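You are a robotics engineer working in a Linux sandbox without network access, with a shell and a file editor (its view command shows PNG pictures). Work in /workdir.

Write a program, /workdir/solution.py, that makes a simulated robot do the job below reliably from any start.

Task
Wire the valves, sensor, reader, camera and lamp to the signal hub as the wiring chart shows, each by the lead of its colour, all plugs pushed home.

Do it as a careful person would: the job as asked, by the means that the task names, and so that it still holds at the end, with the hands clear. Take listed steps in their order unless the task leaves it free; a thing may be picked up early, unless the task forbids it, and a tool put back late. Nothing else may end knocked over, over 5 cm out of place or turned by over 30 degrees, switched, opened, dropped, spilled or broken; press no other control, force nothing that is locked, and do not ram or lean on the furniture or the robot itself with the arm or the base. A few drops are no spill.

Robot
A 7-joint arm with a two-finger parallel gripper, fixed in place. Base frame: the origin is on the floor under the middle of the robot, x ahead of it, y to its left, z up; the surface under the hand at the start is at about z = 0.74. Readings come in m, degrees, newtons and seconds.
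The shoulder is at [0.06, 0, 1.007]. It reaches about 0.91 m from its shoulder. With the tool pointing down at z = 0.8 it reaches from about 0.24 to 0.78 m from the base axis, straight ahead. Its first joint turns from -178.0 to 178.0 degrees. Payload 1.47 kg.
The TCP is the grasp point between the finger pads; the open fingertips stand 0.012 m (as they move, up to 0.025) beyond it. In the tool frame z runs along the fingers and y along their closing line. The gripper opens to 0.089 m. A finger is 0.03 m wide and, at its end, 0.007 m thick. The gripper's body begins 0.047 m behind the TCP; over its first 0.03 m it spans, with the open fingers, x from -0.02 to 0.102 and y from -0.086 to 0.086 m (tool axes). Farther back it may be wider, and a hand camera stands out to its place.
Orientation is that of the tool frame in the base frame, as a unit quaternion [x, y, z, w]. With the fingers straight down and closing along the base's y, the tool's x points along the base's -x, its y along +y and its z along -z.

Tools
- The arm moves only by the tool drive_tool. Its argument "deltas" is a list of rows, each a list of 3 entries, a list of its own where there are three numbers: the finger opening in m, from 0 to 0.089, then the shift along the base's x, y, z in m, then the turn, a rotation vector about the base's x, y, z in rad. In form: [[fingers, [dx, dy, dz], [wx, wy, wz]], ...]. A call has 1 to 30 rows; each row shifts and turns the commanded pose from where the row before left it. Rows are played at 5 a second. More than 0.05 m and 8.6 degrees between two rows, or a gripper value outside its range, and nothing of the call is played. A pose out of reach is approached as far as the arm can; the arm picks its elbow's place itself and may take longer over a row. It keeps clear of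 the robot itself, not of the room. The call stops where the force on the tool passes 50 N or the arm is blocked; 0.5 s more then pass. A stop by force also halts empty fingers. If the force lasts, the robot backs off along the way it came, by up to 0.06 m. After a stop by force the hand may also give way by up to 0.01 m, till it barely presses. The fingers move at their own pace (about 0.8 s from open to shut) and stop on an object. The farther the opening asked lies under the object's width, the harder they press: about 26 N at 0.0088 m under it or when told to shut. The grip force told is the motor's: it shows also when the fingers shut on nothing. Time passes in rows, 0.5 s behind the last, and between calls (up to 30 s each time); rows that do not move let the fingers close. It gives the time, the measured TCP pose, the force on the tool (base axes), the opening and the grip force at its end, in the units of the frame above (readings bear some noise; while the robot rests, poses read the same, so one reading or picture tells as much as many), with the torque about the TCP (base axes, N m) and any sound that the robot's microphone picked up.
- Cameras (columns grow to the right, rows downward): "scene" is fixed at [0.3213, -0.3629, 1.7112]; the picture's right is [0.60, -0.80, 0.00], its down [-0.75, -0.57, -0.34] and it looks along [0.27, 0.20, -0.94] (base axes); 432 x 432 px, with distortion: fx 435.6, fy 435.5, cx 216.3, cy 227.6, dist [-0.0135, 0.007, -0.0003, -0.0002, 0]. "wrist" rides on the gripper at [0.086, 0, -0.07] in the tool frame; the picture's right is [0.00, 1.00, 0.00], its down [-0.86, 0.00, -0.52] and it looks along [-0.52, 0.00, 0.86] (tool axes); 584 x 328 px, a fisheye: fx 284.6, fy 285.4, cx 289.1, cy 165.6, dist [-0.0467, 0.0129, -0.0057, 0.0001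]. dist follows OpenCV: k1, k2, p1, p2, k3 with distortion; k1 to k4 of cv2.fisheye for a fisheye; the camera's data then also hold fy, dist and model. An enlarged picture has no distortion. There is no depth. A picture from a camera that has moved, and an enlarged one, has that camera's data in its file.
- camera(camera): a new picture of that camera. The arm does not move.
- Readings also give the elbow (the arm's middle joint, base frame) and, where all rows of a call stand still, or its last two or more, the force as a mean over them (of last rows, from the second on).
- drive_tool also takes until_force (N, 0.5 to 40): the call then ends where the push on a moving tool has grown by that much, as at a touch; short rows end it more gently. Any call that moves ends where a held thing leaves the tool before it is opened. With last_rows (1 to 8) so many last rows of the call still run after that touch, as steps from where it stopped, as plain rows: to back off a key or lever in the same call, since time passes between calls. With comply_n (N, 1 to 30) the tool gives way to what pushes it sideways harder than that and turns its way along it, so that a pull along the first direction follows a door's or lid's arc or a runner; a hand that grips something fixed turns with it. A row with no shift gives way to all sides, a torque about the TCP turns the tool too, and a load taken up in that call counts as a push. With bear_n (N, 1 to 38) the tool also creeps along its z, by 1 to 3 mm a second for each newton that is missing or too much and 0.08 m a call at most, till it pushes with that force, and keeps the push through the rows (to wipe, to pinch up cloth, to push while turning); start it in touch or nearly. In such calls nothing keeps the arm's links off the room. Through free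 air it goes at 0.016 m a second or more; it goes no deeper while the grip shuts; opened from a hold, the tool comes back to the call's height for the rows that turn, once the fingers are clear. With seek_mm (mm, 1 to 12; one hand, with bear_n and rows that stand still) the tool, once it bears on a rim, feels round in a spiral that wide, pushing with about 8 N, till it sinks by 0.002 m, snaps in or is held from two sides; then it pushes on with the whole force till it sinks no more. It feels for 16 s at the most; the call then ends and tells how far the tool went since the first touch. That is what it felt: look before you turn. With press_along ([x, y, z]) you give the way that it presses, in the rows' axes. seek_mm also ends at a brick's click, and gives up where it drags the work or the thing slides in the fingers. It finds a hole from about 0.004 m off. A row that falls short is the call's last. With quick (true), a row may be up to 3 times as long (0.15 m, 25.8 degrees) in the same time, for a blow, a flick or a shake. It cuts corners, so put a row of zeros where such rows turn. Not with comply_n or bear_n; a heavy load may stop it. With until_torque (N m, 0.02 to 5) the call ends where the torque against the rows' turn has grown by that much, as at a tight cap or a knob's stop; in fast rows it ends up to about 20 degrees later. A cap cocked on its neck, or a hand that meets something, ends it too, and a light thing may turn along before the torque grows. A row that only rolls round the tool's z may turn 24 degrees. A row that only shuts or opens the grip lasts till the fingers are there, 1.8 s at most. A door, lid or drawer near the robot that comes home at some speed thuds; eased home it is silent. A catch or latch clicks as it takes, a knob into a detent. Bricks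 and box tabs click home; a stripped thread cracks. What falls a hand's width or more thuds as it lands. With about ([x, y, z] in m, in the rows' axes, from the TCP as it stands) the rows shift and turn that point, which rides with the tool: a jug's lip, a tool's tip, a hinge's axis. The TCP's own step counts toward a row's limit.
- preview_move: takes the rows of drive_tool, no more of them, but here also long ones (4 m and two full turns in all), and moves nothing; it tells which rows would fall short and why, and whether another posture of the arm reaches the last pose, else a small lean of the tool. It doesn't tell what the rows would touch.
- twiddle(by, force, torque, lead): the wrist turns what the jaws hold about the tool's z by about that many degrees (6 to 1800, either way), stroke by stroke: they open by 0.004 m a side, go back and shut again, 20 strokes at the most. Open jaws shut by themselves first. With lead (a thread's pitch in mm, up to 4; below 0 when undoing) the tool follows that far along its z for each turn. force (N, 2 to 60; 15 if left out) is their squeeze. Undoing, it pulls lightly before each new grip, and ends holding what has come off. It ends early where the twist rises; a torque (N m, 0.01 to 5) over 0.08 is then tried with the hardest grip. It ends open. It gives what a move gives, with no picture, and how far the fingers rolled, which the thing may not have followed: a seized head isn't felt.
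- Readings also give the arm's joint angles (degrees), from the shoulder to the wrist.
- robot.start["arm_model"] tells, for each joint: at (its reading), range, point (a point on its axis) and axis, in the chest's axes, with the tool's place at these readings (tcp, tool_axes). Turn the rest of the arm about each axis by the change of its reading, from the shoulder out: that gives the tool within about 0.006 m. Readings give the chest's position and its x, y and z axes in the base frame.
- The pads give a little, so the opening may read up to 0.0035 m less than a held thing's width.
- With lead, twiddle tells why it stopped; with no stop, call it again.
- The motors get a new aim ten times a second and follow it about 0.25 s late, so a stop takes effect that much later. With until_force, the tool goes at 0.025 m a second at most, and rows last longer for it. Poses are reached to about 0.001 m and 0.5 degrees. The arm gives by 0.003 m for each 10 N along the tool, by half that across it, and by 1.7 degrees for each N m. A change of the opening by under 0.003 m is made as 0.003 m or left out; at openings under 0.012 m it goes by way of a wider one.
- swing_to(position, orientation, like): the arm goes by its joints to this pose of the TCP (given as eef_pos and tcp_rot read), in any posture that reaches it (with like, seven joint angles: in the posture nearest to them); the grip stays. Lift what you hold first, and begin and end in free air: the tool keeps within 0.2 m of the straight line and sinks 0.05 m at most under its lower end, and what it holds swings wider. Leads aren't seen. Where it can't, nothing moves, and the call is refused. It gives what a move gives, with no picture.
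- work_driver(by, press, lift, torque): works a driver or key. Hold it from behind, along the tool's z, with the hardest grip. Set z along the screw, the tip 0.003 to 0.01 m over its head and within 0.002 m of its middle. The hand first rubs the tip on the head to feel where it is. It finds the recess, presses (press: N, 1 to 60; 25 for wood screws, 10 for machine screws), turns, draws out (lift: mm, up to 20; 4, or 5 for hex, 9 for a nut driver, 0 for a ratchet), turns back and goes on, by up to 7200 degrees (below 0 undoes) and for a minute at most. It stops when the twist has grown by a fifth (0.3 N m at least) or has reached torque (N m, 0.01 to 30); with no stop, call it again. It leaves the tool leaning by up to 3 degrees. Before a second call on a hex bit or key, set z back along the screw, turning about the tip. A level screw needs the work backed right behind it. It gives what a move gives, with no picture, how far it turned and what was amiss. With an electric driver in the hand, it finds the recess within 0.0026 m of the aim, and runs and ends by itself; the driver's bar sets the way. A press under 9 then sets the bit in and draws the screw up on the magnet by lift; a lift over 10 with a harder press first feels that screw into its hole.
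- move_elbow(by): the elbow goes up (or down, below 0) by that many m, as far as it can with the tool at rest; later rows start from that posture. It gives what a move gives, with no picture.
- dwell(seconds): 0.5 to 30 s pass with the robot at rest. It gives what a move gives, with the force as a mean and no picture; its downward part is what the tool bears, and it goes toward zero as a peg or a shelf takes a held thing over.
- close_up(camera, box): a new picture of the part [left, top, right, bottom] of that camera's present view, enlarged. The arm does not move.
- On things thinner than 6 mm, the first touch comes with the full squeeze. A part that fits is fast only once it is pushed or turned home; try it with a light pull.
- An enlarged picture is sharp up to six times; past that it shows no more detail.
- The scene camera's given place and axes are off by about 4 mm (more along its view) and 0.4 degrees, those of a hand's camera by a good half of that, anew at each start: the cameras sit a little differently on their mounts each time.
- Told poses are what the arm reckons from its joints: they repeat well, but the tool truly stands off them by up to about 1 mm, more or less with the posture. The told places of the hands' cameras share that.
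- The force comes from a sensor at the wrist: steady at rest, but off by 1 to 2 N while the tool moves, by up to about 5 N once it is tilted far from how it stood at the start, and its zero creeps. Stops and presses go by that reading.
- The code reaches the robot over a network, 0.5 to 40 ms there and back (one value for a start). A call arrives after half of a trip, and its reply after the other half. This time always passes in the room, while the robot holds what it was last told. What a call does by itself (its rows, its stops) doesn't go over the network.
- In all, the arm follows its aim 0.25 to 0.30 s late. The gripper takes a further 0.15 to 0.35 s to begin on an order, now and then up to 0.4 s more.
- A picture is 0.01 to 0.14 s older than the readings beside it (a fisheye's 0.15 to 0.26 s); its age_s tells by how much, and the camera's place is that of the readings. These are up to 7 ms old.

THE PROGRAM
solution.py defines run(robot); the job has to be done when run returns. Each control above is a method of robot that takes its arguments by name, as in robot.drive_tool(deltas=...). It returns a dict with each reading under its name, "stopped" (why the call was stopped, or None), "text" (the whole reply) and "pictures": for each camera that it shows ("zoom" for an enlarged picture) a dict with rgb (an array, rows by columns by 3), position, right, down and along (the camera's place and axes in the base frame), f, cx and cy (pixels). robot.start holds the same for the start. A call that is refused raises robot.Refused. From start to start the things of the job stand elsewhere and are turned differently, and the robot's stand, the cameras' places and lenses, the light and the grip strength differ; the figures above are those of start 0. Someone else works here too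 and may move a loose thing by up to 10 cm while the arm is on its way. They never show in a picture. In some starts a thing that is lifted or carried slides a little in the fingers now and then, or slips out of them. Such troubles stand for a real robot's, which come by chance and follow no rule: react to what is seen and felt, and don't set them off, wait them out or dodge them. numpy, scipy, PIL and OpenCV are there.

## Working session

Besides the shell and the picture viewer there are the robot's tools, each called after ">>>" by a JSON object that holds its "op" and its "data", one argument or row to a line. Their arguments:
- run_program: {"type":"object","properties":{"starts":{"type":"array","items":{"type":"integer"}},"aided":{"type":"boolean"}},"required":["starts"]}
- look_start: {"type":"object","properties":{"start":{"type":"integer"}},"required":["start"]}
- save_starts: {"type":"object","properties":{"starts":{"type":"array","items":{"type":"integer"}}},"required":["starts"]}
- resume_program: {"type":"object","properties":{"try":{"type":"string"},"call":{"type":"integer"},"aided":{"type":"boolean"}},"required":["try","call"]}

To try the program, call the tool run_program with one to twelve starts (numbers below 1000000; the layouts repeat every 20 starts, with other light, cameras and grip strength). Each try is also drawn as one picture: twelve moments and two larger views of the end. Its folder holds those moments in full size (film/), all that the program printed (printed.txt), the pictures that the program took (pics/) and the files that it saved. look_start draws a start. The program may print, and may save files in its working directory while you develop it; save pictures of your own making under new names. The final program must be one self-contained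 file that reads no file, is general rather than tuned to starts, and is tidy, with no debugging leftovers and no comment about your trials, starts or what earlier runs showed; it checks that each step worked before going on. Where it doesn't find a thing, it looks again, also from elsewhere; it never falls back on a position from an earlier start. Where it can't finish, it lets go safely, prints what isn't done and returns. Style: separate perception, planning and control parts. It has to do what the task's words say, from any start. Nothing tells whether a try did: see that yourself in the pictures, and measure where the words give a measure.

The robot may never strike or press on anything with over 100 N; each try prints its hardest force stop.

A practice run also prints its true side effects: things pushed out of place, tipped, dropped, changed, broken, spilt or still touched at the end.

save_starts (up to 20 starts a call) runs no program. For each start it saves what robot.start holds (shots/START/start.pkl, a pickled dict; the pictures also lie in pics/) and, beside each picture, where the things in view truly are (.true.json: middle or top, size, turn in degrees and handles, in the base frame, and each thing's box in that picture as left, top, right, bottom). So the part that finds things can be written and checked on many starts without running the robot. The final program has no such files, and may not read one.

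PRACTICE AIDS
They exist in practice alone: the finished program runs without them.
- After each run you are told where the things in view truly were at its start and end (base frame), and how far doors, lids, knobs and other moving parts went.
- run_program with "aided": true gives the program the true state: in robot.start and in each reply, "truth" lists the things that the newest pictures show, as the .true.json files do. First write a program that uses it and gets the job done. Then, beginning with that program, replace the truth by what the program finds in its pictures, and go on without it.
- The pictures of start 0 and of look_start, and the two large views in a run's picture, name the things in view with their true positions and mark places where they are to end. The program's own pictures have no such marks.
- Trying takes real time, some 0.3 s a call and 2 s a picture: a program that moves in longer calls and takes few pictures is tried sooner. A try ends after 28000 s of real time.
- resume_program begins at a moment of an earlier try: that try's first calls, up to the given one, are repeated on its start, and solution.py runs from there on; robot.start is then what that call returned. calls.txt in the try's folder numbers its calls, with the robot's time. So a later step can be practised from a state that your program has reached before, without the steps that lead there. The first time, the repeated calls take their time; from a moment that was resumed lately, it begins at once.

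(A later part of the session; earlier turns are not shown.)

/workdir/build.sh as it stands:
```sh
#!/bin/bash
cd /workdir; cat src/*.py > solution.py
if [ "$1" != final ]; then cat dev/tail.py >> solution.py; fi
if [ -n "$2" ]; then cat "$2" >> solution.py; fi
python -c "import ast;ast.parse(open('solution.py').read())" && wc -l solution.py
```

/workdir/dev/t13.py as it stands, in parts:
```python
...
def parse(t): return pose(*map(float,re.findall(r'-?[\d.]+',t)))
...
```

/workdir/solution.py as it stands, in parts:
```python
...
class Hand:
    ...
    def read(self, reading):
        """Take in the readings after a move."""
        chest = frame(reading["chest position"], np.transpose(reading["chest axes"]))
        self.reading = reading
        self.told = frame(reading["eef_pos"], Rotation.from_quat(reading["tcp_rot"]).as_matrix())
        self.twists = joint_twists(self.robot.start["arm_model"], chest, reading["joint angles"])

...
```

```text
                                                                                                                                                                                                                                                                                                                                                                                                                                                                                                                                                                                                                                                                                                                                                                                                                                                                                                                                                                                                                                                                                                                                                                                                                                                                                                                                                                                                                                                                                       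                                                                     
END 1820 s real

start 188: the program ran to its end; ended at 1121 s after 565 calls; force stops 0; side effects: none; picture: runs/028_start188/film.png
truly, at the start (base frame, m): red lead middle [0.48, 0.129, 0.744]; red plug middle [0.595, 0.102, 0.748], turned -114.0 degrees; red plug middle [0.583, 0.083, 0.747], turned -101.0 degrees; blue lead middle [0.502, 0.167, 0.744]; blue plug middle [0.599, 0.234, 0.747], turned -72.0 degrees; blue plug middle [0.62, 0.186, 0.747], turned -69.0 degrees; yellow lead middle [0.493, -0.015, 0.743]; yellow plug middle [0.601, 0.039, 0.747], turned -76.0 degrees; yellow plug middle [0.613, -0.011, 0.747], turned -76.0 degrees; black lead middle [0.52, -0.102, 0.743]; black plug middle [0.635, -0.073, 0.747], turned -89.0 degrees; black plug middle [0.636, -0.125, 0.747], turned -89.0 degrees; green lead middle [0.53, -0.298, 0.743]; green plug middle [0.645, -0.277, 0.747], turned -88.0 degrees; green plug middle [0.646, -0.328, 0.747], turned -94.0 degrees; purple lead middle [0.536, -0.201, 0.743]
truly, at the end (base frame, m): red lead middle [0.614, 0.114, 0.764]; red plug middle [0.693, 0.252, 0.78], turned -88.0 degrees; red plug middle [0.693, 0.015, 0.78], turned -90.0 degrees; blue lead middle [0.598, 0.131, 0.767]; blue plug middle [0.693, 0.208, 0.78], turned -90.0 degrees; blue plug middle [0.693, 0.056, 0.78], turned -91.0 degrees; yellow lead middle [0.585, 0.055, 0.758]; yellow plug middle [0.695, 0.133, 0.78], turned -90.0 degrees; yellow plug middle [0.695, -0.025, 0.78], turned -90.0 degrees; black lead middle [0.584, -0.142, 0.761]; black plug middle [0.693, -0.065, 0.78], turned -90.0 degrees; black plug middle [0.693, -0.215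, 0.78], turned -91.0 degrees; green lead middle [0.598, -0.222, 0.765]; green plug middle [0.693, -0.105, 0.78], turned -90.0 degrees; green plug middle [0.693, -0.35, 0.78], turned -91.0 degrees; purple lead middle [0.584, -0.224, 0.762]
.8,207.4,781.3 y0.1 p0.0 r0.0), blue] = [(710.1,207.4,781.2 y-0.0 p-0.1 r0.3), 0.8749] cpu0.3
  plug_at = (710.1,207.4,779.4 y-0.0 p-0.1 r0.3) cpu0.4
  examine = (710.1,207.4,779.4 y-0.0 p-0.1 r0.3) cpu0.4
  check = True cpu0.4
> check [red, D] [1939s]
> examine [red, D] [1939s]
> plug_at [red, D] [1939s]
    #563 drive_tool 4 {} 1.8s t=1117.7 (698.2,252.2,920.6 y0.1 p-4.8 r-0.0) F[ 1.02  0.42 -0.42] o23.1 j[ -11   71   85   58  -74   93 -133] 
    #564 close_up 0 {'box': [238, 46, 340, 148]} 2.6s TRUE (693,252,780 y2 t90) (693,15,780 y0 t90)
  fit_seated_plug[pic564, (709.7,251.4,780.9 y0.1 p0.0 r0.0), red] = [(709.8,250.9,780.8 y1.8 p0.4 r0.5), 0.7857] cpu0.3
  plug_at = (709.8,250.9,779.5 y1.8 p0.4 r0.5) cpu0.4
  examine = (709.8,250.9,779.5 y1.8 p0.4 r0.5) cpu0.4
  check = True cpu0.4
  audit = True cpu4.8
All plugs are home.
    #565 drive_tool 11 {} 3.1s t=1121.1 (438.8,1.3,1030.1 y-0.1 p-20.3 r-0.1) F[ 1.   0.2 -0.6] o23.1 j[ -92   80  132  138  -67   96 -127] 
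                                                                                                                                                                                                                                                                                                                                                                                                                                                                                                                                                                                                                                                                                                                                                                                                                                                                                                                                                                                                                                                                                                                                                                                                                                                                                                                                                                                                                                                                                                                                                            
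END 1947 s real

start 196: the program ran to its end; ended at 874 s after 474 calls; force stops 0; side effects: none; picture: runs/028_start196/film.png
truly, at the start (base frame, m): red lead middle [0.518, 0.048, 0.743]; red plug middle [0.637, 0.031, 0.747], turned -115.0 degrees; red plug middle [0.615, -0.016, 0.747], turned -115.0 degrees; blue lead middle [0.436, 0.141, 0.743]; blue plug middle [0.553, 0.126, 0.747], turned -110.0 degrees; blue plug middle [0.536, 0.077, 0.747], turned -110.0 degrees; yellow lead middle [0.544, -0.096, 0.743]; yellow plug middle [0.662, -0.072, 0.747], turned -91.0 degrees; yellow plug middle [0.662, -0.124, 0.747], turned -91.0 degrees; black lead middle [0.525, -0.222, 0.743]; black plug middle [0.63, -0.168, 0.747], turned -74.0 degrees; black plug middle [0.644, -0.218, 0.747], turned -74.0 degrees; green lead middle [0.459, -0.476, 0.743]; green plug middle [0.539, -0.389, 0.747], turned -55.0 degrees; green plug middle [0.569, -0.431, 0.747], turned -55.0 degrees; purple lead middle [0.476, -0.302, 0.743]
truly, at the end (base frame, m): red lead middle [0.597, 0.031, 0.763]; red plug middle [0.693, 0.152, 0.78], turned -90.0 degrees; red plug middle [0.693, -0.085, 0.78], turned -91.0 degrees; blue lead middle [0.584, 0.03, 0.762]; blue plug middle [0.693, 0.108, 0.78], turned -90.0 degrees; blue plug middle [0.693, -0.045, 0.78], turned -90.0 degrees; yellow lead middle [0.585, -0.045, 0.76]; yellow plug middle [0.695, 0.033, 0.78], turned -90.0 degrees; yellow plug middle [0.695, -0.125, 0.78], turned -90.0 degrees; black lead middle [0.584, -0.24, 0.761]; black plug middle [0.693, -0.165, 0.78], turned -90.0 degrees; black plug middle [0.693, -0.315, 0.78], turned -91.0 degrees; green lead middle [0.597, -0.325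, 0.766]; green plug middle [0.693, -0.205, 0.781], turned -90.0 degrees; green plug middle [0.693, -0.45, 0.78], turned -91.0 degrees; purple lead middle [0.585, -0.311, 0.756]
[pic471, (708.4,106.5,781.7 y-0.0 p0.0 r0.0), blue] = [(708.6,106.7,781.7 y0.1 p0.6 r0.2), 0.9755] cpu0.3
  plug_at = (708.6,106.7,779.9 y0.1 p0.6 r0.2) cpu0.4
  examine = (708.6,106.7,779.9 y0.1 p0.6 r0.2) cpu0.4
  check = True cpu0.4
> check [red, D] [1684s]
> examine [red, D] [1684s]
> plug_at [red, D] [1684s]
    #472 drive_tool 4 {} 1.9s t=871.2 (705.3,151.4,920.8 y-0.2 p-1.9 r0.1) F[-0.65  0.58 -0.16] o22.9 j[ 50  69 -84  64  69  93 167] 
    #473 close_up 0 {'box': [236, 41, 338, 143]} 1.6s TRUE (693,152,780 y0 t89) (693,-85,780 y-1 t89)
  fit_seated_plug[pic473, (708.4,150.5,782.8 y-0.0 p0.0 r0.0), red] = [(708.9,150.5,782.5 y0.3 p0.0 r0.2), 0.9103] cpu0.3
  plug_at = (708.9,150.5,779.7 y0.3 p0.0 r0.2) cpu0.3
  examine = (708.9,150.5,779.7 y0.3 p0.0 r0.2) cpu0.3
  check = True cpu0.3
  audit = True cpu4.4
All plugs are home.
    #474 drive_tool 10 {} 2.2s t=874.2 (440.8,1.2,1029.3 y0.1 p-20.0 r0.1) F[-0.9  0.4  0.5] o22.9 j[ 103   69 -131  139   60   84  133] 
                                                                                                                                                                                                                                                                                                                                                                                                                                                                                                                                                                                                                                                                                                                                                                                                                                                                                                                                                                                                                                                                                                                                                                                                                                                                                       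                                                                                                                                                                                                                                                                     
END 1690 s real

start 198: the program ran to its end; ended at 840 s after 473 calls; force stops 0; side effects: none; picture: runs/028_start198/film.png
truly, at the start (base frame, m): red lead middle [0.495, 0.013, 0.743]; red plug middle [0.608, 0.048, 0.747], turned -86.0 degrees; red plug middle [0.612, -0.004, 0.747], turned -86.0 degrees; blue lead middle [0.533, 0.122, 0.743]; blue plug middle [0.649, 0.143, 0.747], turned -92.0 degrees; blue plug middle [0.647, 0.091, 0.747], turned -92.0 degrees; yellow lead middle [0.512, -0.06, 0.743]; yellow plug middle [0.631, -0.041, 0.747], turned -93.0 degrees; yellow plug middle [0.628, -0.092, 0.747], turned -93.0 degrees; black lead middle [0.497, -0.166, 0.743]; black plug middle [0.615, -0.165, 0.747], turned -102.0 degrees; black plug middle [0.604, -0.215, 0.747], turned -102.0 degrees; green lead middle [0.493, -0.458, 0.743]; green plug middle [0.588, -0.387, 0.747], turned -66.0 degrees; green plug middle [0.609, -0.435, 0.747], turned -66.0 degrees; purple lead middle [0.514, -0.311, 0.743]
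truly, at the end (base frame, m): red lead middle [0.596, 0.033, 0.763]; red plug middle [0.693, 0.152, 0.78], turned -90.0 degrees; red plug middle [0.693, -0.085, 0.78], turned -91.0 degrees; blue lead middle [0.584, 0.031, 0.762]; blue plug middle [0.693, 0.108, 0.78], turned -90.0 degrees; blue plug middle [0.693, -0.045, 0.78], turned -90.0 degrees; yellow lead middle [0.585, -0.045, 0.76]; yellow plug middle [0.695, 0.033, 0.78], turned -90.0 degrees; yellow plug middle [0.695, -0.125, 0.78], turned -90.0 degrees; black lead middle [0.584, -0.24, 0.761]; black plug middle [0.693, -0.165, 0.78], turned -90.0 degrees; black plug middle [0.693, -0.315, 0.78], turned -91.0 degrees; green lead middle [0.597, -0.326, 0.766]; green plug middle [0.693, -0.205, 0.78], turned -90.0 degrees; green plug middle [0.693, -0.451, 0.78], turned -90.0 degrees; purple lead middle [0.583, -0.312, 0.76]
pic470, (710.0,107.6,781.4 y0.0 p0.0 r0.0), blue] = [(710.3,107.4,781.3 y0.1 p-0.2 r0.4), 0.9388] cpu0.3
  plug_at = (710.3,107.4,779.1 y0.1 p-0.2 r0.4) cpu0.4
  examine = (710.3,107.4,779.1 y0.1 p-0.2 r0.4) cpu0.4
  check = True cpu0.4
> check [red, D] [1636s]
> examine [red, D] [1636s]
> plug_at [red, D] [1636s]
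    #471 drive_tool 4 {} 1.5s t=836.8 (705.2,150.7,920.2 y-0.1 p-2.1 r0.2) F[-0.25  0.45  0.58] o22.8 j[ 50  73 -91  64  76  96 165] 
    #472 close_up 0 {'box': [237, 46, 339, 148]} 1.8s TRUE (693,152,780 y0 t90) (693,-85,780 y-1 t90)
  fit_seated_plug[pic472, (710.0,151.5,781.6 y0.0 p0.0 r0.0), red] = [(710.2,151.4,781.3 y0.1 p0.0 r0.2), 0.8244] cpu0.3
  plug_at = (710.2,151.4,779.0 y0.1 p0.0 r0.2) cpu0.4
  examine = (710.2,151.4,779.0 y0.1 p0.0 r0.2) cpu0.4
  check = True cpu0.4
  audit = True cpu4.2
All plugs are home.
    #473 drive_tool 10 {} 2.4s t=839.8 (439.2,0.2,1029.0 y0.1 p-19.7 r0.2) F[-0.1  0.2  0.4] o22.8 j[  96   76 -131  138   64   92  129] 
                                                                                                                                                                                                                                                                                                                                                                                                                                                                                                                                                                                                                                                                                                                                                                                                                                                                                                                                                                                                                                                                                                                                                                                                                                                                                                                                                                                                                                                                                                                                                            
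END 1642 s real

start 199: the program ran to its end; ended at 1061 s after 538 calls; force stops 0; side effects: none; picture: runs/028_start199/film.png
truly, at the start (base frame, m): red lead middle [0.536, 0.189, 0.743]; red plug middle [0.656, 0.197, 0.747], turned -106.0 degrees; red plug middle [0.642, 0.147, 0.747], turned -106.0 degrees; blue lead middle [0.427, 0.244, 0.743]; blue plug middle [0.539, 0.284, 0.747], turned -83.0 degrees; blue plug middle [0.545, 0.232, 0.747], turned -83.0 degrees; yellow lead middle [0.525, 0.034, 0.743]; yellow plug middle [0.633, 0.088, 0.747], turned -75.0 degrees; yellow plug middle [0.646, 0.038, 0.747], turned -79.0 degrees; black lead middle [0.515, -0.019, 0.745]; black plug middle [0.634, -0.02, 0.747], turned -102.0 degrees; black plug middle [0.621, -0.07, 0.747], turned -101.0 degrees; green lead middle [0.484, -0.262, 0.743]; green plug middle [0.599, -0.232, 0.747], turned -88.0 degrees; green plug middle [0.601, -0.284, 0.747], turned -88.0 degrees; purple lead middle [0.513, -0.154, 0.743]
truly, at the end (base frame, m): red lead middle [0.596, 0.181, 0.763]; red plug middle [0.693, 0.302, 0.78], turned -90.0 degrees; red plug middle [0.693, 0.065, 0.78], turned -90.0 degrees; blue lead middle [0.584, 0.179, 0.762]; blue plug middle [0.693, 0.258, 0.78], turned -90.0 degrees; blue plug middle [0.693, 0.105, 0.78], turned -90.0 degrees; yellow lead middle [0.585, 0.104, 0.76]; yellow plug middle [0.695, 0.183, 0.78], turned -90.0 degrees; yellow plug middle [0.695, 0.025, 0.78], turned -90.0 degrees; black lead middle [0.583, -0.089, 0.761]; black plug middle [0.693, -0.015, 0.78], turned -89.0 degrees; black plug middle [0.693, -0.165, 0.78], turned -91.0 degrees; green lead middle [0.597, -0.177,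 0.767]; green plug middle [0.693, -0.055, 0.781], turned -90.0 degrees; green plug middle [0.693, -0.301, 0.78], turned -90.0 degrees; purple lead middle [0.583, -0.161, 0.76]
5, (708.9,258.3,781.7 y0.0 p0.0 r0.0), blue] = [(709.2,257.8,781.6 y0.1 p0.5 r0.3), 0.9023] cpu0.3
  plug_at = (709.2,257.8,779.4 y0.1 p0.5 r0.3) cpu0.4
  examine = (709.2,257.8,779.4 y0.1 p0.5 r0.3) cpu0.4
  check = True cpu0.4
> check [red, D] [1827s]
> examine [red, D] [1827s]
> plug_at [red, D] [1827s]
    #536 drive_tool 4 {} 1.0s t=1057.8 (690.6,303.0,920.8 y0.0 p-7.9 r-0.1) F[-0.38  0.48  0.6 ] o22.9 j[  -6   72   86   57  -78   92 -129] 
    #537 close_up 0 {'box': [238, 43, 340, 145]} 1.5s TRUE (693,302,780 y0 t90) (693,65,780 y0 t89)
  fit_seated_plug[pic537, (708.9,302.3,780.9 y0.0 p0.0 r0.0), red] = [(709.1,302.3,781.0 y0.5 p0.4 r0.0), 0.7843] cpu0.3
  plug_at = (709.1,302.3,779.6 y0.5 p0.4 r0.0) cpu0.4
  examine = (709.1,302.3,779.6 y0.5 p0.4 r0.0) cpu0.4
  check = True cpu0.4
  audit = True cpu5.1
All plugs are home.
    #538 drive_tool 12 {} 2.2s t=1061.3 (439.1,0.5,1029.8 y-0.1 p-20.1 r0.1) F[-0.2  0.1  0.6] o22.9 j[ -90   82  132  138  -69   99 -127] 
                                                                                                                                                                                                                                                                                                                                                                                                                                                                                                                                                                                                                                                                                                                                                                                                                                                                                                                                                                                                                                                                                                                                                                                                                                                                                        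                                                                                                                                                                                                                                                                    
END 1832 s real
```

```bash
cd /workdir && cp -r src src_v9 && cd dev && python over.py 028 | grep -E "=====|!|seek|touch|STOP|UNPLUG|RESEAT" | cut -c1-220 | head -100; grep -c Setback ../runs/028_*/printed.txt; grep -h Setback ../runs/028_*/printed.txt | sort | uniq -c
```

```text
===== 028_start180
===== 028_start182
===== 028_start183
===== 028_start185
===== 028_start187
#460 1628s greH5 [667,-478,749 y-47] g0.18 t0.12 IN seek touch <snap> -0.3/8
===== 028_start188
===== 028_start191
#546 1907s redD [697,70 y31] hang-red1.0 hang-yellow0.9 g- t2.10 UNPLUG:redH2(620,5 y-10) <pop>
#563 1998s redD [696,69,749 y25] hang-black1.0 g0.64 t0.64 IN back seek <snap> -0.1/8
===== 028_start193
#207 886s redH2 [641,321,750 y46] g0.13 t0.10 IN seek touch <snap> 0.2/9
#256 1075s redD [605,354 y68] g0.70s-12 t0.10 IN seek <snap> 0.0/9
===== 028_start194
===== 028_start196
===== 028_start198
===== 028_start199
../runs/028_start180/printed.txt:0
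../runs/028_start182/printed.txt:0
../runs/028_start183/printed.txt:0
../runs/028_start185/printed.txt:0
../runs/028_start187/printed.txt:0
../runs/028_start188/printed.txt:0
../runs/028_start191/printed.txt:0
../runs/028_start193/printed.txt:0
../runs/028_start194/printed.txt:0
../runs/028_start196/printed.txt:0
../runs/028_start198/printed.txt:0
../runs/028_start199/printed.txt:0
```

View /workdir/runs/028_start180/film.png

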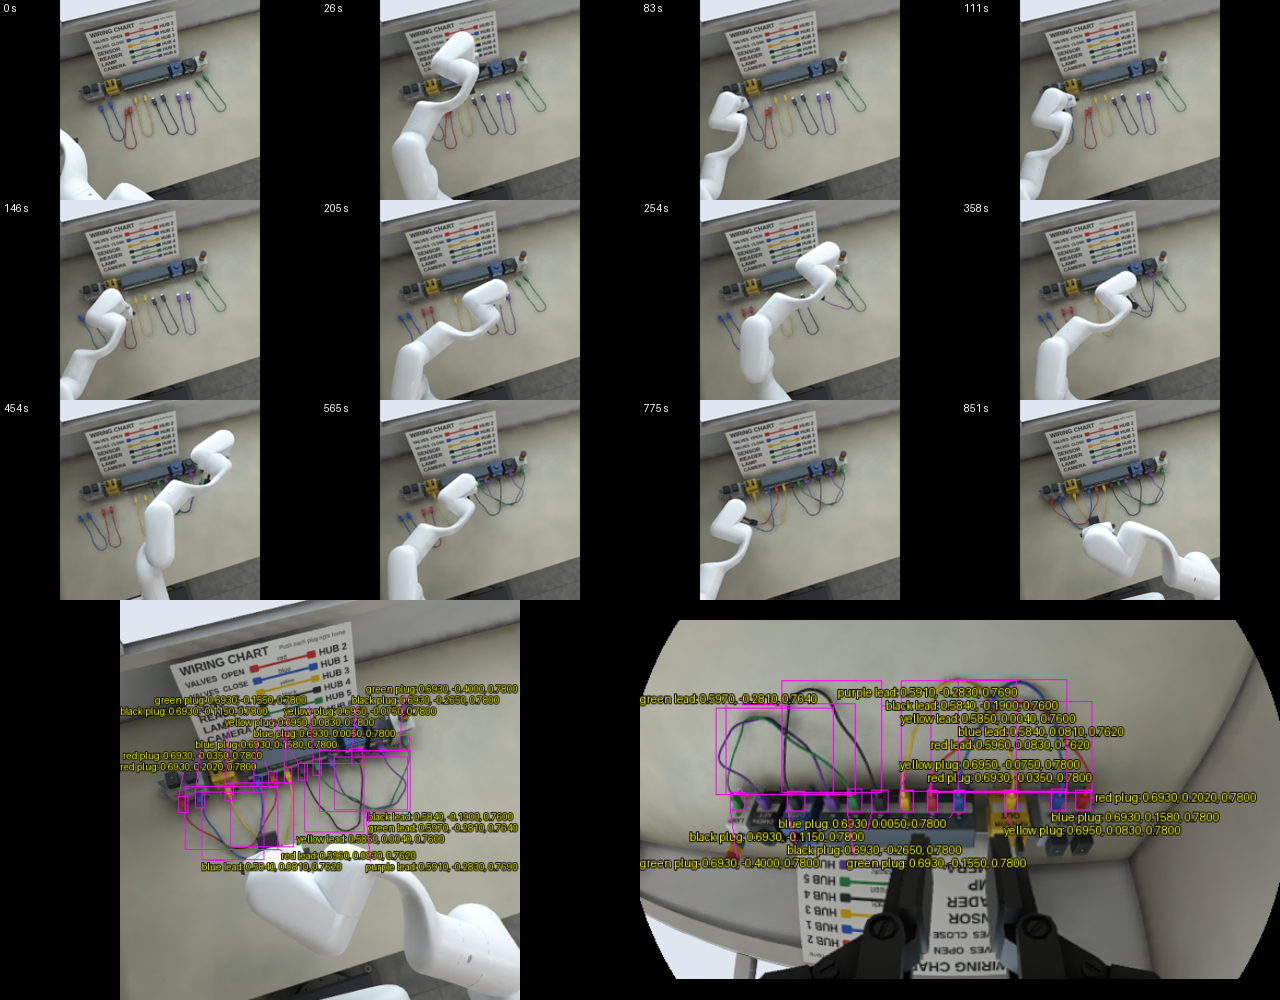

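```bash
cd /workdir && cat src/10_view.py src/20_rail.py src/30_chart.py
```

```text
# ======================================================================================
# Perception: pictures
# ======================================================================================

@dataclass
class Calibration:
    """The errors of the joints' readings and of the camera's mount, as nudges, and gains for the camera's colours."""
    joints: tuple = (0.0,) * 7
    mount: tuple = (0.0,) * 6
    balance: tuple = (1.0,) * 3

    def tool(self, told, twists):
        return nudge(twists @ self.joints) @ told

    def camera(self, told, twists):
        return self.tool(told, twists) @ nudge(self.mount)


class View:
    """A picture and the camera that took it. twists are those of the arm's joints at that moment."""

    def __init__(self, picture, twists, calibration):
        self.rgb = picture["rgb"].astype(np.float32) * np.float32(calibration.balance)
        axes = np.array([picture["right"], picture["down"], picture["along"]], float).T
        self.told, self.twists = frame(picture["position"], Rotation.from_matrix(axes).as_matrix()), twists
        self.pose = calibration.camera(self.told, twists)
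        self.focal = np.array([picture["f"], picture.get("fy", picture["f"])], float)
        self.centre = np.array([picture["cx"], picture["cy"]], float)
        self.fisheye = np.array(picture["dist"], float) if picture.get("model") == "fisheye" else None
        self.size = np.array(self.rgb.shape[1::-1])

    def smooth(self):
        return blur(self.rgb, 1.0)

    def scale(self, pose):
        """Pixels to a metre at a place."""
        return self.focal[0] / distance(self.pose, pose)

    def project(self, points, pose=None):
        pose = self.pose if pose is None else pose
        local = (np.asarray(points, float) - pose[:3, 3]) @ pose[:3, :3]
        if self.fisheye is None:
            return local[..., :2] / np.maximum(local[..., 2:], 1e-6) * self.focal + self.centre
        radius = np.hypot(local[..., 0], local[..., 1]) + 1e-12
        angle = np.arctan2(radius, local[..., 2])
        bent = angle * np.polyval([*self.fisheye[::-1], 1.0], np.minimum(angle, 1.3) ** 2)
        return local[..., :2] * (bent / radius)[..., None] * self.focal + self.centre

    def shows(self, pixels, margin=1.0):
        inside = ((pixels >= margin) & (pixels <= self.size - 1 - margin)).all(-1)
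        if self.fisheye is not None:
            inside &= np.linalg.norm((pixels - self.centre) / self.focal, axis=-1) < 0.95
        return inside

    def detail(self, plane, half_width, half_height):
        """Pixels to a metre on a patch of the y-z plane of a pose; none unless all of it shows."""
        corners = [(0.0, y * half_width, z * half_height) for y, z in ((1, 1), (1, -1), (-1, -1), (-1, 1))]
        pixels = self.project(apply(plane, corners))
        area = cv2.contourArea(np.float32(pixels)) * self.shows(pixels).all()
        return np.sqrt(area / (4 * half_width * half_height))

    def resample(self, plane, columns, rows):
        """The picture as it would look on the y-z plane of a pose, and which of its pixels are seen."""
        y, z = np.meshgrid(columns, rows)
        pixels = self.project(apply(plane, np.stack([np.zeros_like(y), y, z], -1)))
        return sample(self.rgb, pixels), self.shows(pixels)


def sample(image, pixels):
    pixels = np.asarray(pixels, np.float32)
    return cv2.remap(image, pixels[..., 0], pixels[..., 1], cv2.INTER_LINEAR, borderMode=cv2.BORDER_REPLICATE)


def blur(image, sigma):
    return cv2.GaussianBlur(image, (0, 0), sigma)


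def disc(diameter):
    size = int(diameter) | 1
    return cv2.getStructuringElement(cv2.MORPH_ELLIPSE, (size, size))


def ramp(value, low, high):
    return np.clip((value - low) / (high - low), 0.0, 1.0).astype(np.float32)


def hue_likeness(rgb):
    """For each bright colour, how much each pixel looks like it, from 0 to 1."""
    hue, saturation, value = cv2.split(cv2.cvtColor(np.float32(rgb) / 255, cv2.COLOR_RGB2HSV))
    vivid = ramp(saturation * value / (value + 0.04), 0.24, 0.40)
    return {name: vivid * ramp(np.abs((hue - centre + 180) % 360 - 180), 28.0, 18.0)
            for name, centre in HUES.items()}


def colour_likeness(rgb, span):
    """hue_likeness plus black: dark against what lies within span pixels, and cooler than a shadow."""
    likeness = hue_likeness(rgb)
    grey = rgb.mean(-1)
    window = np.ones((int(span) | 1,) * 2, np.uint8)
    ground = cv2.morphologyEx(blur(grey, 1.0), cv2.MORPH_CLOSE, window)
    cool = (rgb[..., 2] - rgb[..., 0]) / (grey + 10)
    dark = ramp(grey / (ground + 1) - 1.2 * np.clip(cool, -0.1, 0.2), 0.62, 0.42)
    likeness["black"] = dark * (1 - np.max(list(likeness.values()), axis=0))
    return likeness


# ======================================================================================
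# Perception: the sockets and the calibration
# ======================================================================================

JOINT_ERROR = 0.002
JOINT_PLAY = 0.0002
MOUNT_ERROR = (0.003, 0.005)


def spot_contrast(grey, reach_across, reach_up):
    """How much darker each pixel is than the darkest place on a ring around it (a logarithm)."""
    grey = np.log(grey + 8.0)
    ring = [np.roll(grey, (round(j * reach_up), round(i * reach_across)), (0, 1))
            for i, j in itertools.product((-1, -0.5, 0, 0.5, 1), repeat=2) if max(abs(i), abs(j)) == 1]
    return np.min(ring, axis=0) - grey


def find_hub(view):
    """The rough frame of the hub: an even row of dark spots at the height of the sockets."""
    step = 0.001
    across, ahead = np.arange(0.45, -0.45, -step), np.arange(0.6, 0.12, -step)
    heading = np.degrees(np.arctan2(view.pose[1, 2], view.pose[0, 2]))
    plane = level([*view.pose[:2, 3], TABLE_GUESS + SOCKET_HEIGHT], heading)
    rgb, seen = view.resample(plane @ turn("y", 90), across, ahead)
    contrast = spot_contrast(blur(rgb.mean(-1), 1.0), 11, 10) * seen
    contrast = np.clip(cv2.dilate(contrast, np.ones((3, 5), np.uint8)), -0.6, 0.6)
    best_score, best = 0.22, None
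    for yaw in np.arange(-15, 15.1, 1.0):
        offsets = apply(turn("z", yaw), np.outer(HUB_PLACES / step, [0, 1, 0]))
        spots = np.array([np.roll(contrast, (round(x), round(y)), (0, 1)) for x, y, _ in offsets])
        score = (spots.mean(0) + spots.min(0)) / 2
        if score.max() > best_score:
            row, column = ndimage.center_of_mass(largest_blob(score > 0.9 * score.max()))
            best_score, best = score.max(), plane @ level((ahead[0] - row * step, across[0] - column * step, 0), yaw)
    return best


def largest_blob(mask):
    labels, _ = ndimage.label(mask)
    return labels == 1 + np.argmax(np.bincount(labels.ravel())[1:])


def measure_mouth(view, guess, slack=0.004):
    """The pose and size of the dark mouth of a socket, in the plane of the guess, or None."""
    step = 0.00015
    across, up = np.arange(0.009 + slack, -0.009 - slack, -step), np.arange(0.0065 + slack, -0.0065 - slack, -step)
    rgb, seen = view.resample(guess, across, up)
    if not seen.all() or view.detail(guess, 0.005, 0.005) < 1000:
        return None
    grey = blur(rgb.mean(-1), 1.0)
    pale = np.percentile(grey[np.abs(up) < 0.007][:, np.abs(across) < 0.009], 85)
    for share in (0.60, 0.68, 0.50):
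        labels, _ = ndimage.label(grey < share * pale)
        rim = set(np.concatenate([labels[0], labels[-1], labels[:, 0], labels[:, -1]]))
        for index in np.argsort(-np.bincount(labels.ravel()))[:6]:
            if index == 0 or index in rim:
                continue
            blob = ndimage.binary_fill_holes(labels == index)
            rows, columns = np.nonzero(blob)
            size = np.array([np.ptp(columns) + 1, np.ptp(rows) + 1]) * step
            place = np.array([across[0] - columns.mean() * step, up[0] - rows.mean() * step])
            solid = blob.sum() * step ** 2 / size.prod() > 0.68
            if solid and (np.abs(place) < slack).all() and misfit(size, kind_of(size)) < 0.002:
                return guess @ shift(0.0, *place), size
    return None


def misfit(size, kind):
    return float(np.linalg.norm(np.subtract(size, kind.mouth)))


def kind_of(size):
    return min(PLUG_KINDS, key=lambda kind: misfit(size, kind))


def scan_face(view, face, span=0.22):
    """The mouths that a view shows along the line of sockets, as (pose, size)."""
    step = 0.0005
    middle = (invert(face) @ view.pose)[1, 3]
    across, up = np.arange(middle + span, middle - span, -step), np.arange(0.012, -0.012, -step)
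    rgb, seen = view.resample(face, across, up)
    contrast = spot_contrast(blur(rgb.mean(-1), 1.2), 20, 13) * seen
    score = contrast[np.abs(up) < 0.003].max(0)
    labels, count = ndimage.label(score > 0.25)
    places = ndimage.mean(across, labels, range(1, count + 1))
    mouths = [measure_mouth(view, face @ shift(y=place), 0.005) for place in places]
    return [mouth for mouth in mouths if mouth is not None]


def adjust_bundle(views, sightings, face, places):
    """The calibration, the face's frame and the sockets' places along it that explain the sightings
    (view number, socket number, pixel) best. The joints' play lets each view be a little off besides."""
    spreads = ([JOINT_ERROR] * 7, np.repeat(MOUNT_ERROR, 3), [0.05, 0.05, 0.05, 0.0, 0.0, 0.1],
               0.05 * (np.arange(len(places)) >= len(HUB_PLACES)), [JOINT_PLAY] * 7 * len(views))

    def unpack(values):
        joints, mount, move, moves, play = np.split(values * np.concatenate(spreads), np.cumsum([7, 6, 6, len(places)]))
        return Calibration(joints, mount), face @ nudge(move), places + moves, play.reshape(-1, 7)

    def misses_at(values):
        calibration, moved, along, play = unpack(values)
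        points = apply(moved, np.outer(along, [0, 1, 0]))
        pixels = [view.project(points, calibration.camera(nudge(view.twists @ slack) @ view.told, view.twists))
                  for view, slack in zip(views, play)]
        return np.concatenate([pixel - pixels[i][j] for i, j, pixel in sightings])

    values = np.zeros(sum(map(len, spreads)))
    for tolerance in (3.0, 1.0, 0.4, 0.4):
        misses = misses_at(values)
        slopes = np.transpose([(misses - misses_at(values + 0.01 * axis)) / 0.01 for axis in np.eye(len(values))])
        values += robust_step(values, slopes, misses, tolerance, 0.3 * tolerance)
    return unpack(values)[:3]


def calibrate(views, face, places):
    """Measure the mouths near their places in all views, and correct the views, the face and the places.
    Gives the calibration, the face, the places and the kinds of the sockets."""
    for slack in (0.009, 0.004):
        sightings, sizes = [], [[] for _ in places]
        for (i, view), (j, place) in itertools.product(enumerate(views), enumerate(places)):
            mouth = measure_mouth(view, face @ shift(y=place), slack)
            if mouth is not None:
                sightings.append((i, j, view.project(mouth[0][:3, 3])))
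                sizes[j].append((view.detail(mouth[0], 0.005, 0.005), tuple(mouth[1])))
        if len({i for i, _, _ in sightings}) < 4:
            raise Trouble("too few pictures show the sockets")
        calibration, face, places = adjust_bundle(views, sightings, face, np.array(places))
        for view in views:
            view.pose = calibration.camera(view.told, view.twists)
    kinds = [kind_of(max(seen)[1]) if seen else None for seen in sizes]
    return calibration, face, places, kinds


def measure_band(view, guess):
    """The pose of a mouth that a plug hides, from the edges of the pale band on both sides of the plug."""
    step = 0.00015
    up = np.arange(-0.014, 0.014, step)
    rgb, _ = view.resample(guess, np.outer((-1, 1), np.linspace(0.012, 0.023, 23)).ravel(), up)
    slope = np.median(np.gradient(blur(np.sqrt(rgb), 1.5), axis=0), axis=1)
    rows = round(BAND_HEIGHT / step)
    lower_edge = up[np.argmin((slope[:-rows] * slope[rows:]).sum(1))]
    return guess @ shift(z=lower_edge + BAND_HEIGHT / 2)


def white_balance(view, face):
    """Gains that make the pale band around the hub's sockets neutral."""
    rgb, _ = view.resample(face, np.arange(-2, 3) * HUB_PITCH, np.linspace(-0.005, 0.005, 9))
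    band = np.median(rgb.reshape(-1, 3), axis=0)
    return band.mean() / band


# ======================================================================================
# Perception: the chart
# ======================================================================================

CHART_STEP = 0.0006
CHART_LEAN = 20.0
LABEL_STEP = 0.0004


def read_chart(view, rail):
    """The chart's rows as (colour, pictures of the words on the left, picture of the number on the right)."""
    plane = rail.pose @ shift(0.09, 0.0, 0.04) @ turn("y", CHART_LEAN)
    rgb, seen = view.resample(plane, np.arange(0.23, -0.23, -CHART_STEP), np.arange(0.28, -0.04, -CHART_STEP))
    paper = cv2.morphologyEx(blur(rgb.mean(-1), 1.0), cv2.MORPH_CLOSE, np.ones((41, 41), np.uint8))
    ink = np.clip(1 - rgb.min(-1) / (paper + 1), 0, 1) * seen
    labels, _ = ndimage.label(ink > 0.42)
    marks = [(columns.start, columns.stop, rows.start, rows.stop) for rows, columns in ndimage.find_objects(labels)]
    solid = cv2.morphologyEx(np.uint8(labels > 0), cv2.MORPH_OPEN, disc(0.008 / CHART_STEP))
    hues = hue_likeness(rgb)
    rows = []
    for left, right, top, bottom in sorted(marks, key=lambda mark: mark[2]):
        blocks, count = ndimage.label(solid[top:bottom, left:right])
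        if count != 2 or not 0.08 < (right - left) * CHART_STEP < 0.22 or (bottom - top) * CHART_STEP > 0.035:
            continue
        shares = {name: hues[name][top:bottom, left:right][blocks > 0].mean() for name in HUES}
        colour = max(shares, key=shares.get) if max(shares.values()) > 0.4 else "black"
        middle = top + np.nonzero(blocks)[0].mean()
        letters = [mark for mark in marks
                   if mark[2] < middle < mark[3] and 0.007 < (mark[3] - mark[2]) * CHART_STEP < 0.028]
        device = words_beside(letters, left, -1)
        hub = words_beside(letters, right, 1)
        if device and len(hub) == 2:
            rows.append((colour, [cut_out(ink, word) for word in device], cut_out(ink, hub[-1])))
    return rows


def words_beside(letters, edge, direction):
    """The boxes of the words that run on from a column, to the left (-1) or to the right (1)."""
    near, far = (0, 1) if direction > 0 else (1, 0)
    words = []
    for letter in sorted(letters, key=lambda mark: direction * mark[near]):
        gap, height = direction * (letter[near] - edge), letter[3] - letter[2]
        if direction * (letter[far] - edge) <= 0:
            continue
        if words and gap > 1.2 * height:
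            break
        if not words or gap > 0.36 * height:
            words.append([])
        words[-1].append(letter)
        edge = letter[far]
    return [(min(m[0] for m in word), max(m[1] for m in word), min(m[2] for m in word), max(m[3] for m in word))
            for word in words]


def cut_out(ink, box, margin=2):
    return ink[max(box[2] - margin, 0):box[3] + margin, max(box[0] - margin, 0):box[1] + margin]


def label_above(views, socket):
    """The lettering above a socket, from the view that shows it best."""
    view = max(views, key=lambda view: view.detail(socket.pose @ shift(z=0.024), 0.045, 0.017))
    rgb, _ = view.resample(socket.pose, np.arange(0.056, -0.056, -LABEL_STEP), np.arange(0.041, 0.007, -LABEL_STEP))
    return rgb.mean(-1)


def word_match(word, label, reach):
    """How well a word of the chart shows in a label, at most reach from its middle, light or dark."""
    best = 0.0
    for height, squeeze in itertools.product(np.arange(0.008, 0.0145, 0.0008), np.arange(0.76, 1.3, 0.04)):
        rows = round(height / LABEL_STEP)
        columns = round(rows * squeeze * word.shape[1] / word.shape[0])
        if columns < label.shape[1]:
            pattern = cv2.resize(word, (columns, rows), interpolation=cv2.INTER_AREA)
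            match = np.abs(cv2.matchTemplate(label, pattern, cv2.TM_CCOEFF_NORMED))
            offsets = np.abs(np.arange(match.shape[1]) - (match.shape[1] - 1) / 2) * LABEL_STEP
            best = max(best, match[:, offsets <= reach].max())
    return best


def match_chart(rows, rail, views):
    """The leads: each row's number and words are looked up in the lettering above the sockets.
    Both sockets of a lead are of one kind."""
    labels = {socket: label_above(views, socket) for socket in rail.sockets}
    numbers = np.array([[word_match(number, labels[socket], 0.005) for socket in rail.hub] for _, _, number in rows])
    _, ports = linear_sum_assignment(numbers, maximize=True)
    names = np.array([[np.mean([word_match(word, labels[socket], 0.026) for word in words])
                       if socket.kind == rail.hub[port].kind else 0.0 for socket in rail.devices]
                      for (_, words, _), port in zip(rows, ports)])
    _, devices = linear_sum_assignment(names, maximize=True)
    leads = []
    for i, (colour, _, _) in enumerate(rows):
        device, port = rail.devices[devices[i]], rail.hub[ports[i]]
        if min(names[i, devices[i]], numbers[i, ports[i]]) < 0.45:
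            raise Trouble(f"the chart's {colour} row matches no pair of sockets")
        device.name = f"the {colour} lead's device"
        leads.append(Lead(colour, sorted([device, port], key=lambda socket: -rail.along(socket.pose))))
    return leads
```

```bash
cd /workdir && cat src/40_plugs.py
```

```text
# ======================================================================================
# Perception: the plugs
# ======================================================================================

MAP_STEP = 0.001
CLEAR_PLUG = 0.72
FINGERS_RISE = 0.11
SHADED_RIM = 0.0001
RISES = (0.005, 0.010, 0.016, 0.024, 0.032, 0.040)


def freedom(shifts, turns):
    """How far a plug may be from a guess, along and about its own axes, as the columns of a matrix."""
    return np.diag([*shifts, *np.radians(turns)])


ON_TABLE = freedom((0.004, 0.004, 0.0), (0.0, 0.0, 10.0))
ON_CORDS = freedom((0.004, 0.004, 0.004), (4.0, 6.0, 10.0))
IN_SOCKET = freedom((0.004, 0.001, 0.0005), (1.0, 3.0, 3.0))


@functools.cache
def plug_parts(width):
    """A plug's body, boot and first bit of cord, each as points whose convex hull it is."""
    a, b = grid(*[np.linspace(0, np.pi / 2, 6)] * 2).T
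    corner = BODY_ROUNDING * np.stack([np.cos(a) * np.cos(b), np.cos(a) * np.sin(b), np.sin(a)], -1)
    core = np.array([BODY_LENGTH, width, BODY_HEIGHT]) / 2 - BODY_ROUNDING - SHADED_RIM
    body = (grid(*[(-1, 1)] * 3)[:, None] * (core + corner)).reshape(-1, 3) - [BODY_LENGTH / 2, 0, 0]
    angles = np.linspace(0, 2 * np.pi, 24, endpoint=False)

    def ring(back, radius):
        return np.stack([np.full_like(angles, -back), radius * np.cos(angles), radius * np.sin(angles)], -1)

    boot = np.vstack([ring(BODY_LENGTH, BOOT_RADII[0]), ring(PLUG_LENGTH, BOOT_RADII[1])])
    return body, boot, np.vstack([ring(PLUG_LENGTH, CORD_RADIUS), ring(PLUG_LENGTH + 0.008, CORD_RADIUS)])


def distinct(sightings):
    """The clearest of each heap of sightings, which are (score, pose); the clearest of all comes first."""
    kept = []
    for score, pose in sorted(sightings, key=lambda sighting: -sighting[0]):
        if all(apart(pose, other) > SAME_PLUG for _, other in kept):
            kept.append((score, pose))
    return kept


class TableMap:
    """A view laid flat on the table, at the height of a lying plug's axis, and the colours in it."""

    def __init__(self, view, rail):
        self.view, self.rail = view, rail
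        self.sighted = {}
        self.plane = rail.pose @ shift(z=BODY_HEIGHT / 2 - SOCKET_HEIGHT)
        self.camera = (invert(self.plane) @ view.pose)[:3, 3]
        self.corner = np.array([self.camera[1] + 0.35, 0.08])
        across, ahead = (self.corner[i] - np.arange(0, size, MAP_STEP) for i, size in enumerate((0.7, 0.52)))
        y, x = np.meshgrid(across, ahead)
        pixels = view.project(apply(self.plane, np.stack([x, y, np.zeros_like(x)], -1)))
        low, high = rail.ends
        housings = (x > -0.007) & (y > low - 0.03) & (y < high + 0.03)
        rise = (pixels[..., 1] - view.centre[1]) / view.focal[1]
        self.seen = np.float32(view.shows(pixels) & ~housings & (rise < FINGERS_RISE))
        rgb = sample(view.rgb, pixels)
        table = np.median(rgb[self.seen > 0], axis=0) + 1
        self.rgb = rgb * (table.mean() / table)
        self.likeness = {name: like * self.seen for name, like in colour_likeness(self.rgb, 0.06 / MAP_STEP).items()}

    def cords(self):
        """The likenesses, but with black only in thin lines, which shadows do not make."""
        grey = self.rgb.mean(-1)
        thin = ramp(grey / (cv2.morphologyEx(grey, cv2.MORPH_CLOSE, disc(9)) + 1), 0.72, 0.55)
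        return {**self.likeness, "black": cv2.morphologyEx(thin * self.likeness["black"], cv2.MORPH_OPEN, disc(3))}

    def cells(self, points):
        """Where in the map points show, as (column, row)."""
        local = apply(invert(self.plane), points)
        flat = self.camera + (local - self.camera) * self.camera[2] / (self.camera[2] - local[..., 2:])
        return (self.corner - flat[..., [1, 0]]) / MAP_STEP

    def explain(self, lead, plug):
        """Blank out a measured plug, so that its colour does not pass for a cord's."""
        for part in plug_parts(lead.kind.width)[:2]:
            cv2.fillConvexPoly(self.cords[lead.colour], self.hull(plug, part), np.nan, shift=4)

    def hull(self, pose, points, corner=(0, 0)):
        """The outline of a convex part in sixteenths of a cell, counted from a corner."""
        return cv2.convexHull(np.int32(16 * (self.cells(apply(pose, points)) - corner)))

    def pose_at(self, cell, yaw):
        y, x = self.corner - np.asarray(cell) * MAP_STEP
        return self.plane @ level((x, y, 0.0), yaw)

    def pattern(self, cell, yaw, width, radius=42):
        """Weights for a plug with its body's middle at a cell: positive on it, negative around it."""
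        pose = self.pose_at(cell, yaw) @ shift(BODY_LENGTH / 2)
        body, boot, cord = masks = np.zeros((3, 2 * radius + 1, 2 * radius + 1), np.uint8)
        for mask, part in zip(masks, plug_parts(width)):
            cv2.fillConvexPoly(mask, self.hull(pose, part, cell - radius), 1, shift=4)
        whole = body | boot | cord
        inside = cv2.erode(whole, disc(3)) * (1.0 + 2.0 * (1 - body))
        around = cv2.dilate(body | boot, disc(11)) & ~cv2.dilate(whole, disc(3))
        return np.float32(inside / inside.sum() - around / around.sum())

    def find_plugs(self, colour, width):
        """The plugs of a colour as (score, pose), the clearest first. Other cords may lie over them."""
        crossing = cv2.dilate(np.max([self.cords[other] for other in COLOURS if other != colour], axis=0), disc(3))
        like = self.likeness[colour]
        like = np.maximum(like, crossing * cv2.morphologyEx(like, cv2.MORPH_CLOSE, disc(9)))
        labels, _ = ndimage.label(cv2.morphologyEx(np.uint8(like > 0.4), cv2.MORPH_OPEN, disc(9)))
        padded = np.pad(like, 60)
        found = []
        for rows, columns in ndimage.find_objects(labels):
            if max(rows.stop - rows.start, columns.stop - columns.start) > 110:
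                continue
            middle = np.array([columns.start + columns.stop, rows.start + rows.stop]) // 2
            patch = padded[rows.start + 8:rows.stop + 112, columns.start + 8:columns.stop + 112]
            yaws = np.arange(-180, 180, 6)
            patterns = (self.pattern(middle, yaw, width) for yaw in yaws)
            scores = np.array([cv2.matchTemplate(patch, pattern, cv2.TM_CCORR) for pattern in patterns])
            best = scores.max(0)
            for row, column in np.argwhere((best == cv2.dilate(best, disc(11))) & (best > 0.45)):
                cell = (columns.start - 10 + column, rows.start - 10 + row)
                pose = self.pose_at(cell, yaws[scores[:, row, column].argmax()])
                found.append((best[row, column], pose @ shift(BODY_LENGTH / 2)))
        return distinct(found)

    def confirmed(self, lead, score, pose):
        """A sighting; a faint one counts as clear if a plug's outline fits it."""
        if score < CLEAR_PLUG:
            fitted, share = fit_plug([self.view], pose, lead, ON_TABLE)
            if share > 0.45:
                return CLEAR_PLUG, fitted
        return score, pose

    def sightings(self, lead):
        """What looks like a lead's plugs, as (score, pose), but for those that are in a socket."""
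        if lead not in self.sighted:
            middles = [apply(socket.pose, (-BODY_LENGTH / 2, 0.0, 0.0)) for socket in lead.sockets if socket.filled]
            seated = [self.pose_at(self.cells(middle), 0.0) @ shift(BODY_LENGTH / 2) for middle in middles]
            found = self.find_plugs(lead.colour, lead.kind.width) if lead.open_sockets else []
            self.sighted[lead] = distinct([self.confirmed(lead, score, pose) for score, pose in found
                                           if all(apart(pose, other) > 0.018 for other in seated)])
        return self.sighted[lead]

    def loose_plugs(self, lead):
        return [pose for score, pose in self.sightings(lead) if score >= CLEAR_PLUG]

    def cords_beneath(self, lead):
        """The colours of the other cords that show on both sides of one of a lead's loose plugs."""
        height = CORD_RADIUS - BODY_HEIGHT / 2
        left = block((-0.075, 0.006, height), (-0.01, 0.016, height), 0.002)
        sides = (left, left * [1, -1, 1])
        return {colour for plug in self.loose_plugs(lead) for colour in set(COLOURS) - {lead.colour}
                if all(clutter_at([self], apply(plug, side), [colour]).sum() > 1.5 for side in sides)}


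def outline(view, pose, width):
    """Points of the plug, in its own frame, that lie on its outline in a view, and the normals there."""
    parts = plug_parts(width)
    flats = [np.float32(view.project(apply(pose, part))) for part in parts]
    hulls = [cv2.convexHull(flat, returnPoints=False)[:, 0] for flat in flats]
    spacing = 0.0007 * view.scale(pose)
    points, normals = [], []
    for i in (0, 1):
        ring = np.append(hulls[i], hulls[i][0])
        lengths = np.append(0, np.cumsum(np.linalg.norm(np.diff(flats[i][ring], axis=0), axis=1)))
        marks = np.arange(0, lengths[-1], spacing)
        spots, pixels = (np.stack([np.interp(marks, lengths, axis) for axis in data[ring].T], -1)
                         for data in (parts[i], flats[i]))
        tangents = np.roll(pixels, -1, 0) - np.roll(pixels, 1, 0)
        clear = [all(cv2.pointPolygonTest(flats[j][hulls[j]], tuple(pixel), True) < -spacing
                     for j in range(3) if j != i) for pixel in pixels]
        points.append(spots[clear])
        normals.append((tangents[:, ::-1] * [1, -1] / np.linalg.norm(tangents, axis=1)[:, None])[clear])
    return np.vstack(points), np.vstack(normals)


def find_edges(view, colour, pixels, normals, reach):
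    """Along each normal, the strongest edge within reach pixels at which the colour ends, and its strength."""
    steps = np.arange(-np.ceil(reach) - 3, np.ceil(reach) + 3.1, 0.5)
    profiles = sample(view.smooth, pixels[:, None] + normals[:, None] * steps[:, None])
    slope = np.gradient(np.sqrt(profiles), axis=1)[:, 6:-6]
    size = np.linalg.norm(slope, axis=2)
    brighter = slope.sum(2) > 0
    hues = hue_likeness(profiles)
    like = hues[colour] if colour in hues else 1 - np.max(list(hues.values()), axis=0)
    inside, outside = like[:, :-12], like[:, 12:]
    if colour in hues:
        strength = size * np.maximum(inside - outside, np.where(brighter, 0.05, 0.6 * inside))
    else:
        strength = size * inside * (np.where(brighter, 1.0, 0.5) + 2 * (1 - outside))
    best = np.clip(strength.argmax(1), 1, size.shape[1] - 2)
    before, peak, after = (size[np.arange(len(best)), best + i] for i in (-1, 0, 1))
    between = np.clip((after - before) / np.maximum(4 * peak - 2 * (before + after), 1e-6), -1, 1)
    offsets = steps[6:-6][best] + 0.5 * between
    return pixels + normals * offsets[:, None], strength.max(1) * view.shows(pixels)


def fit_plug(views, guess, lead, leeway, start=np.zeros(6)):
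    """The plug's pose that fits its outline in the views, and the share of the outline that is borne out.
    leeway is a freedom; start is where in it the search begins."""
    change = np.array(start, float)
    for reach in (0.003, 0.002, 0.0012, 0.0008, 0.0005, 0.0005):
        pose = guess @ nudge(leeway @ change)
        slopes, misses, trust = [], [], []
        for view in views:
            points, normals = outline(view, pose, lead.kind.width)
            scale = view.scale(pose)
            pixels = view.project(apply(pose, points))
            edges, strength = find_edges(view, lead.colour, pixels, normals, max(reach * scale, 1.5))
            moved = [view.project(apply(guess @ nudge(leeway @ (change + 0.01 * axis)), points)) for axis in np.eye(6)]
            slopes.append((((moved - pixels) * normals).sum(-1) / (0.01 * scale)).T)
            misses.append(((edges - pixels) * normals).sum(-1) / scale)
            trust.append(ramp(strength, 0.03, 0.2))
        slopes, misses, trust = map(np.concatenate, (slopes, misses, trust))
        step = robust_step(change, slopes, misses, 0.3 * reach, 0.9 * reach, trust)
        change += step
    return guess @ nudge(leeway @ change), float(np.mean(trust * (np.abs(misses - slopes @ step) < 0.0003)))


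def best_fit(fits):
    """The fit that is borne out best; the first is the likeliest, and is given up only for a clearly better one."""
    best = max(fits, key=lambda fit: fit[1])
    return best if best[1] > 1.15 * fits[0][1] else fits[0]


def lies_on_side(plug):
    return abs(plug[2, 2]) < 0.5


def fit_lying_plug(views, guess, lead, rail):
    """fit_plug for a loose plug: flat on the table, unless the views agree that it lies on something or
    on its side. The guess is flat and comes from the first view."""
    fits = [fit_plug(views, guess, lead, ON_CORDS)]
    ray = views[0].pose[:3, 3] - guess[:3, 3]
    others = [frame(ray * rise / ray[2]) @ guess for rise in RISES] if fits[0][1] < 0.5 else []
    if lead.kind.keyed:
        others += [pose @ turn("x", 90) for pose in (flattened(fits[0][0]), *others[:2])]
    plug, share = best_fit(fits + [fit_plug(views, pose, lead, ON_CORDS) for pose in others])
    ends = apply(plug, [(0.0, 0.0, 0.0), (-BODY_LENGTH, 0.0, 0.0)])[:, 2] - BODY_HEIGHT / 2 - rail.table
    if ends.max() > 0.0032 or lies_on_side(plug):
        return plug, share
    return fit_plug(views[-1:], rail.lying(plug), lead, ON_TABLE)


def fit_held_plug(view, guess, lead, touched):
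    """fit_plug for a plug that may have slid or tipped between the fingers. One picture hardly tells how far
    away it is, so that stays as guessed; after its tip has touched a housing, its place lengthwise stays instead."""
    sight = invert(guess)[:3] @ view.pose[:, 3] + [BODY_LENGTH / 2, 0.0, 0.0]
    slant = 0.0 if touched else np.degrees(np.arctan2(sight[2], -sight[0]))
    leeway = freedom((0.0006, 0.001, 0.003), (0.3, 4.0, 0.3))
    leeway[:3] = turn("y", slant)[:3, :3] @ leeway[:3]
    leeway[2, 4] = -0.02 * leeway[4, 4]
    starts = [(0, 0, slip, 0, tip, 0) for slip, tip in itertools.product((0, -1, 1, -2, 2), (0, -3, 3))]
    return best_fit([fit_plug([view], guess, lead, leeway, start) for start in starts])


def fit_seated_plug(view, mouth, lead):
    """fit_plug for a plug in a socket, which may stand out of it."""
    fits = [fit_plug([view], mouth, lead, IN_SOCKET, (-out, 0, 0, 0, 0, 0)) for out in (0.0, 0.75, 1.5, 2.25)]
    return max(fits, key=lambda fit: fit[1])


def clutter_at(maps, points, colours, unseen=0.0):
    """How surely something lies or hangs at each point: all maps that show it must show the same colour."""
    readings = []
    for table_map in maps:
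        cells = table_map.cells(points)[None]
        likeness = np.array([sample(table_map.cords[colour], cells)[0] for colour in colours])
        readings.append(np.where(sample(table_map.seen, cells)[0] > 0.99, likeness, np.nan))
    return np.nan_to_num(np.fmin.reduce(readings), nan=unseen).max(0)
```

```bash
cd /workdir && ./build.sh final && awk 'length>120' solution.py | wc -l && grep -nE "truth|open\(|pickle|imwrite|imread|np\.load|TODO|debug|start [0-9]" solution.py; python - <<'E'
import ast,re
src=open('/workdir/solution.py').read()
tree=ast.parse(src)
names=set()
for n in ast.walk(tree):
    if isinstance(n,(ast.FunctionDef,ast.ClassDef)): names.add(n.name)
for n in tree.body:
    if isinstance(n,ast.Assign):
        for t in n.targets:
            if isinstance(t,ast.Name): names.add(t.id)
    if isinstance(n,(ast.Import,ast.ImportFrom)):
        for a in n.names: names.add((a.asname or a.name).split('.')[0])
print('used once only:',[x for x in names if len(re.findall(r'\b'+re.escape(x)+r'\b',src))<2])
E
md5sum solution.py
```

```text
2107 solution.py
0
used once only: ['__enter__', '__exit__']
5278b3dc4931171e6a52083fb9ec08a4  solution.py
```

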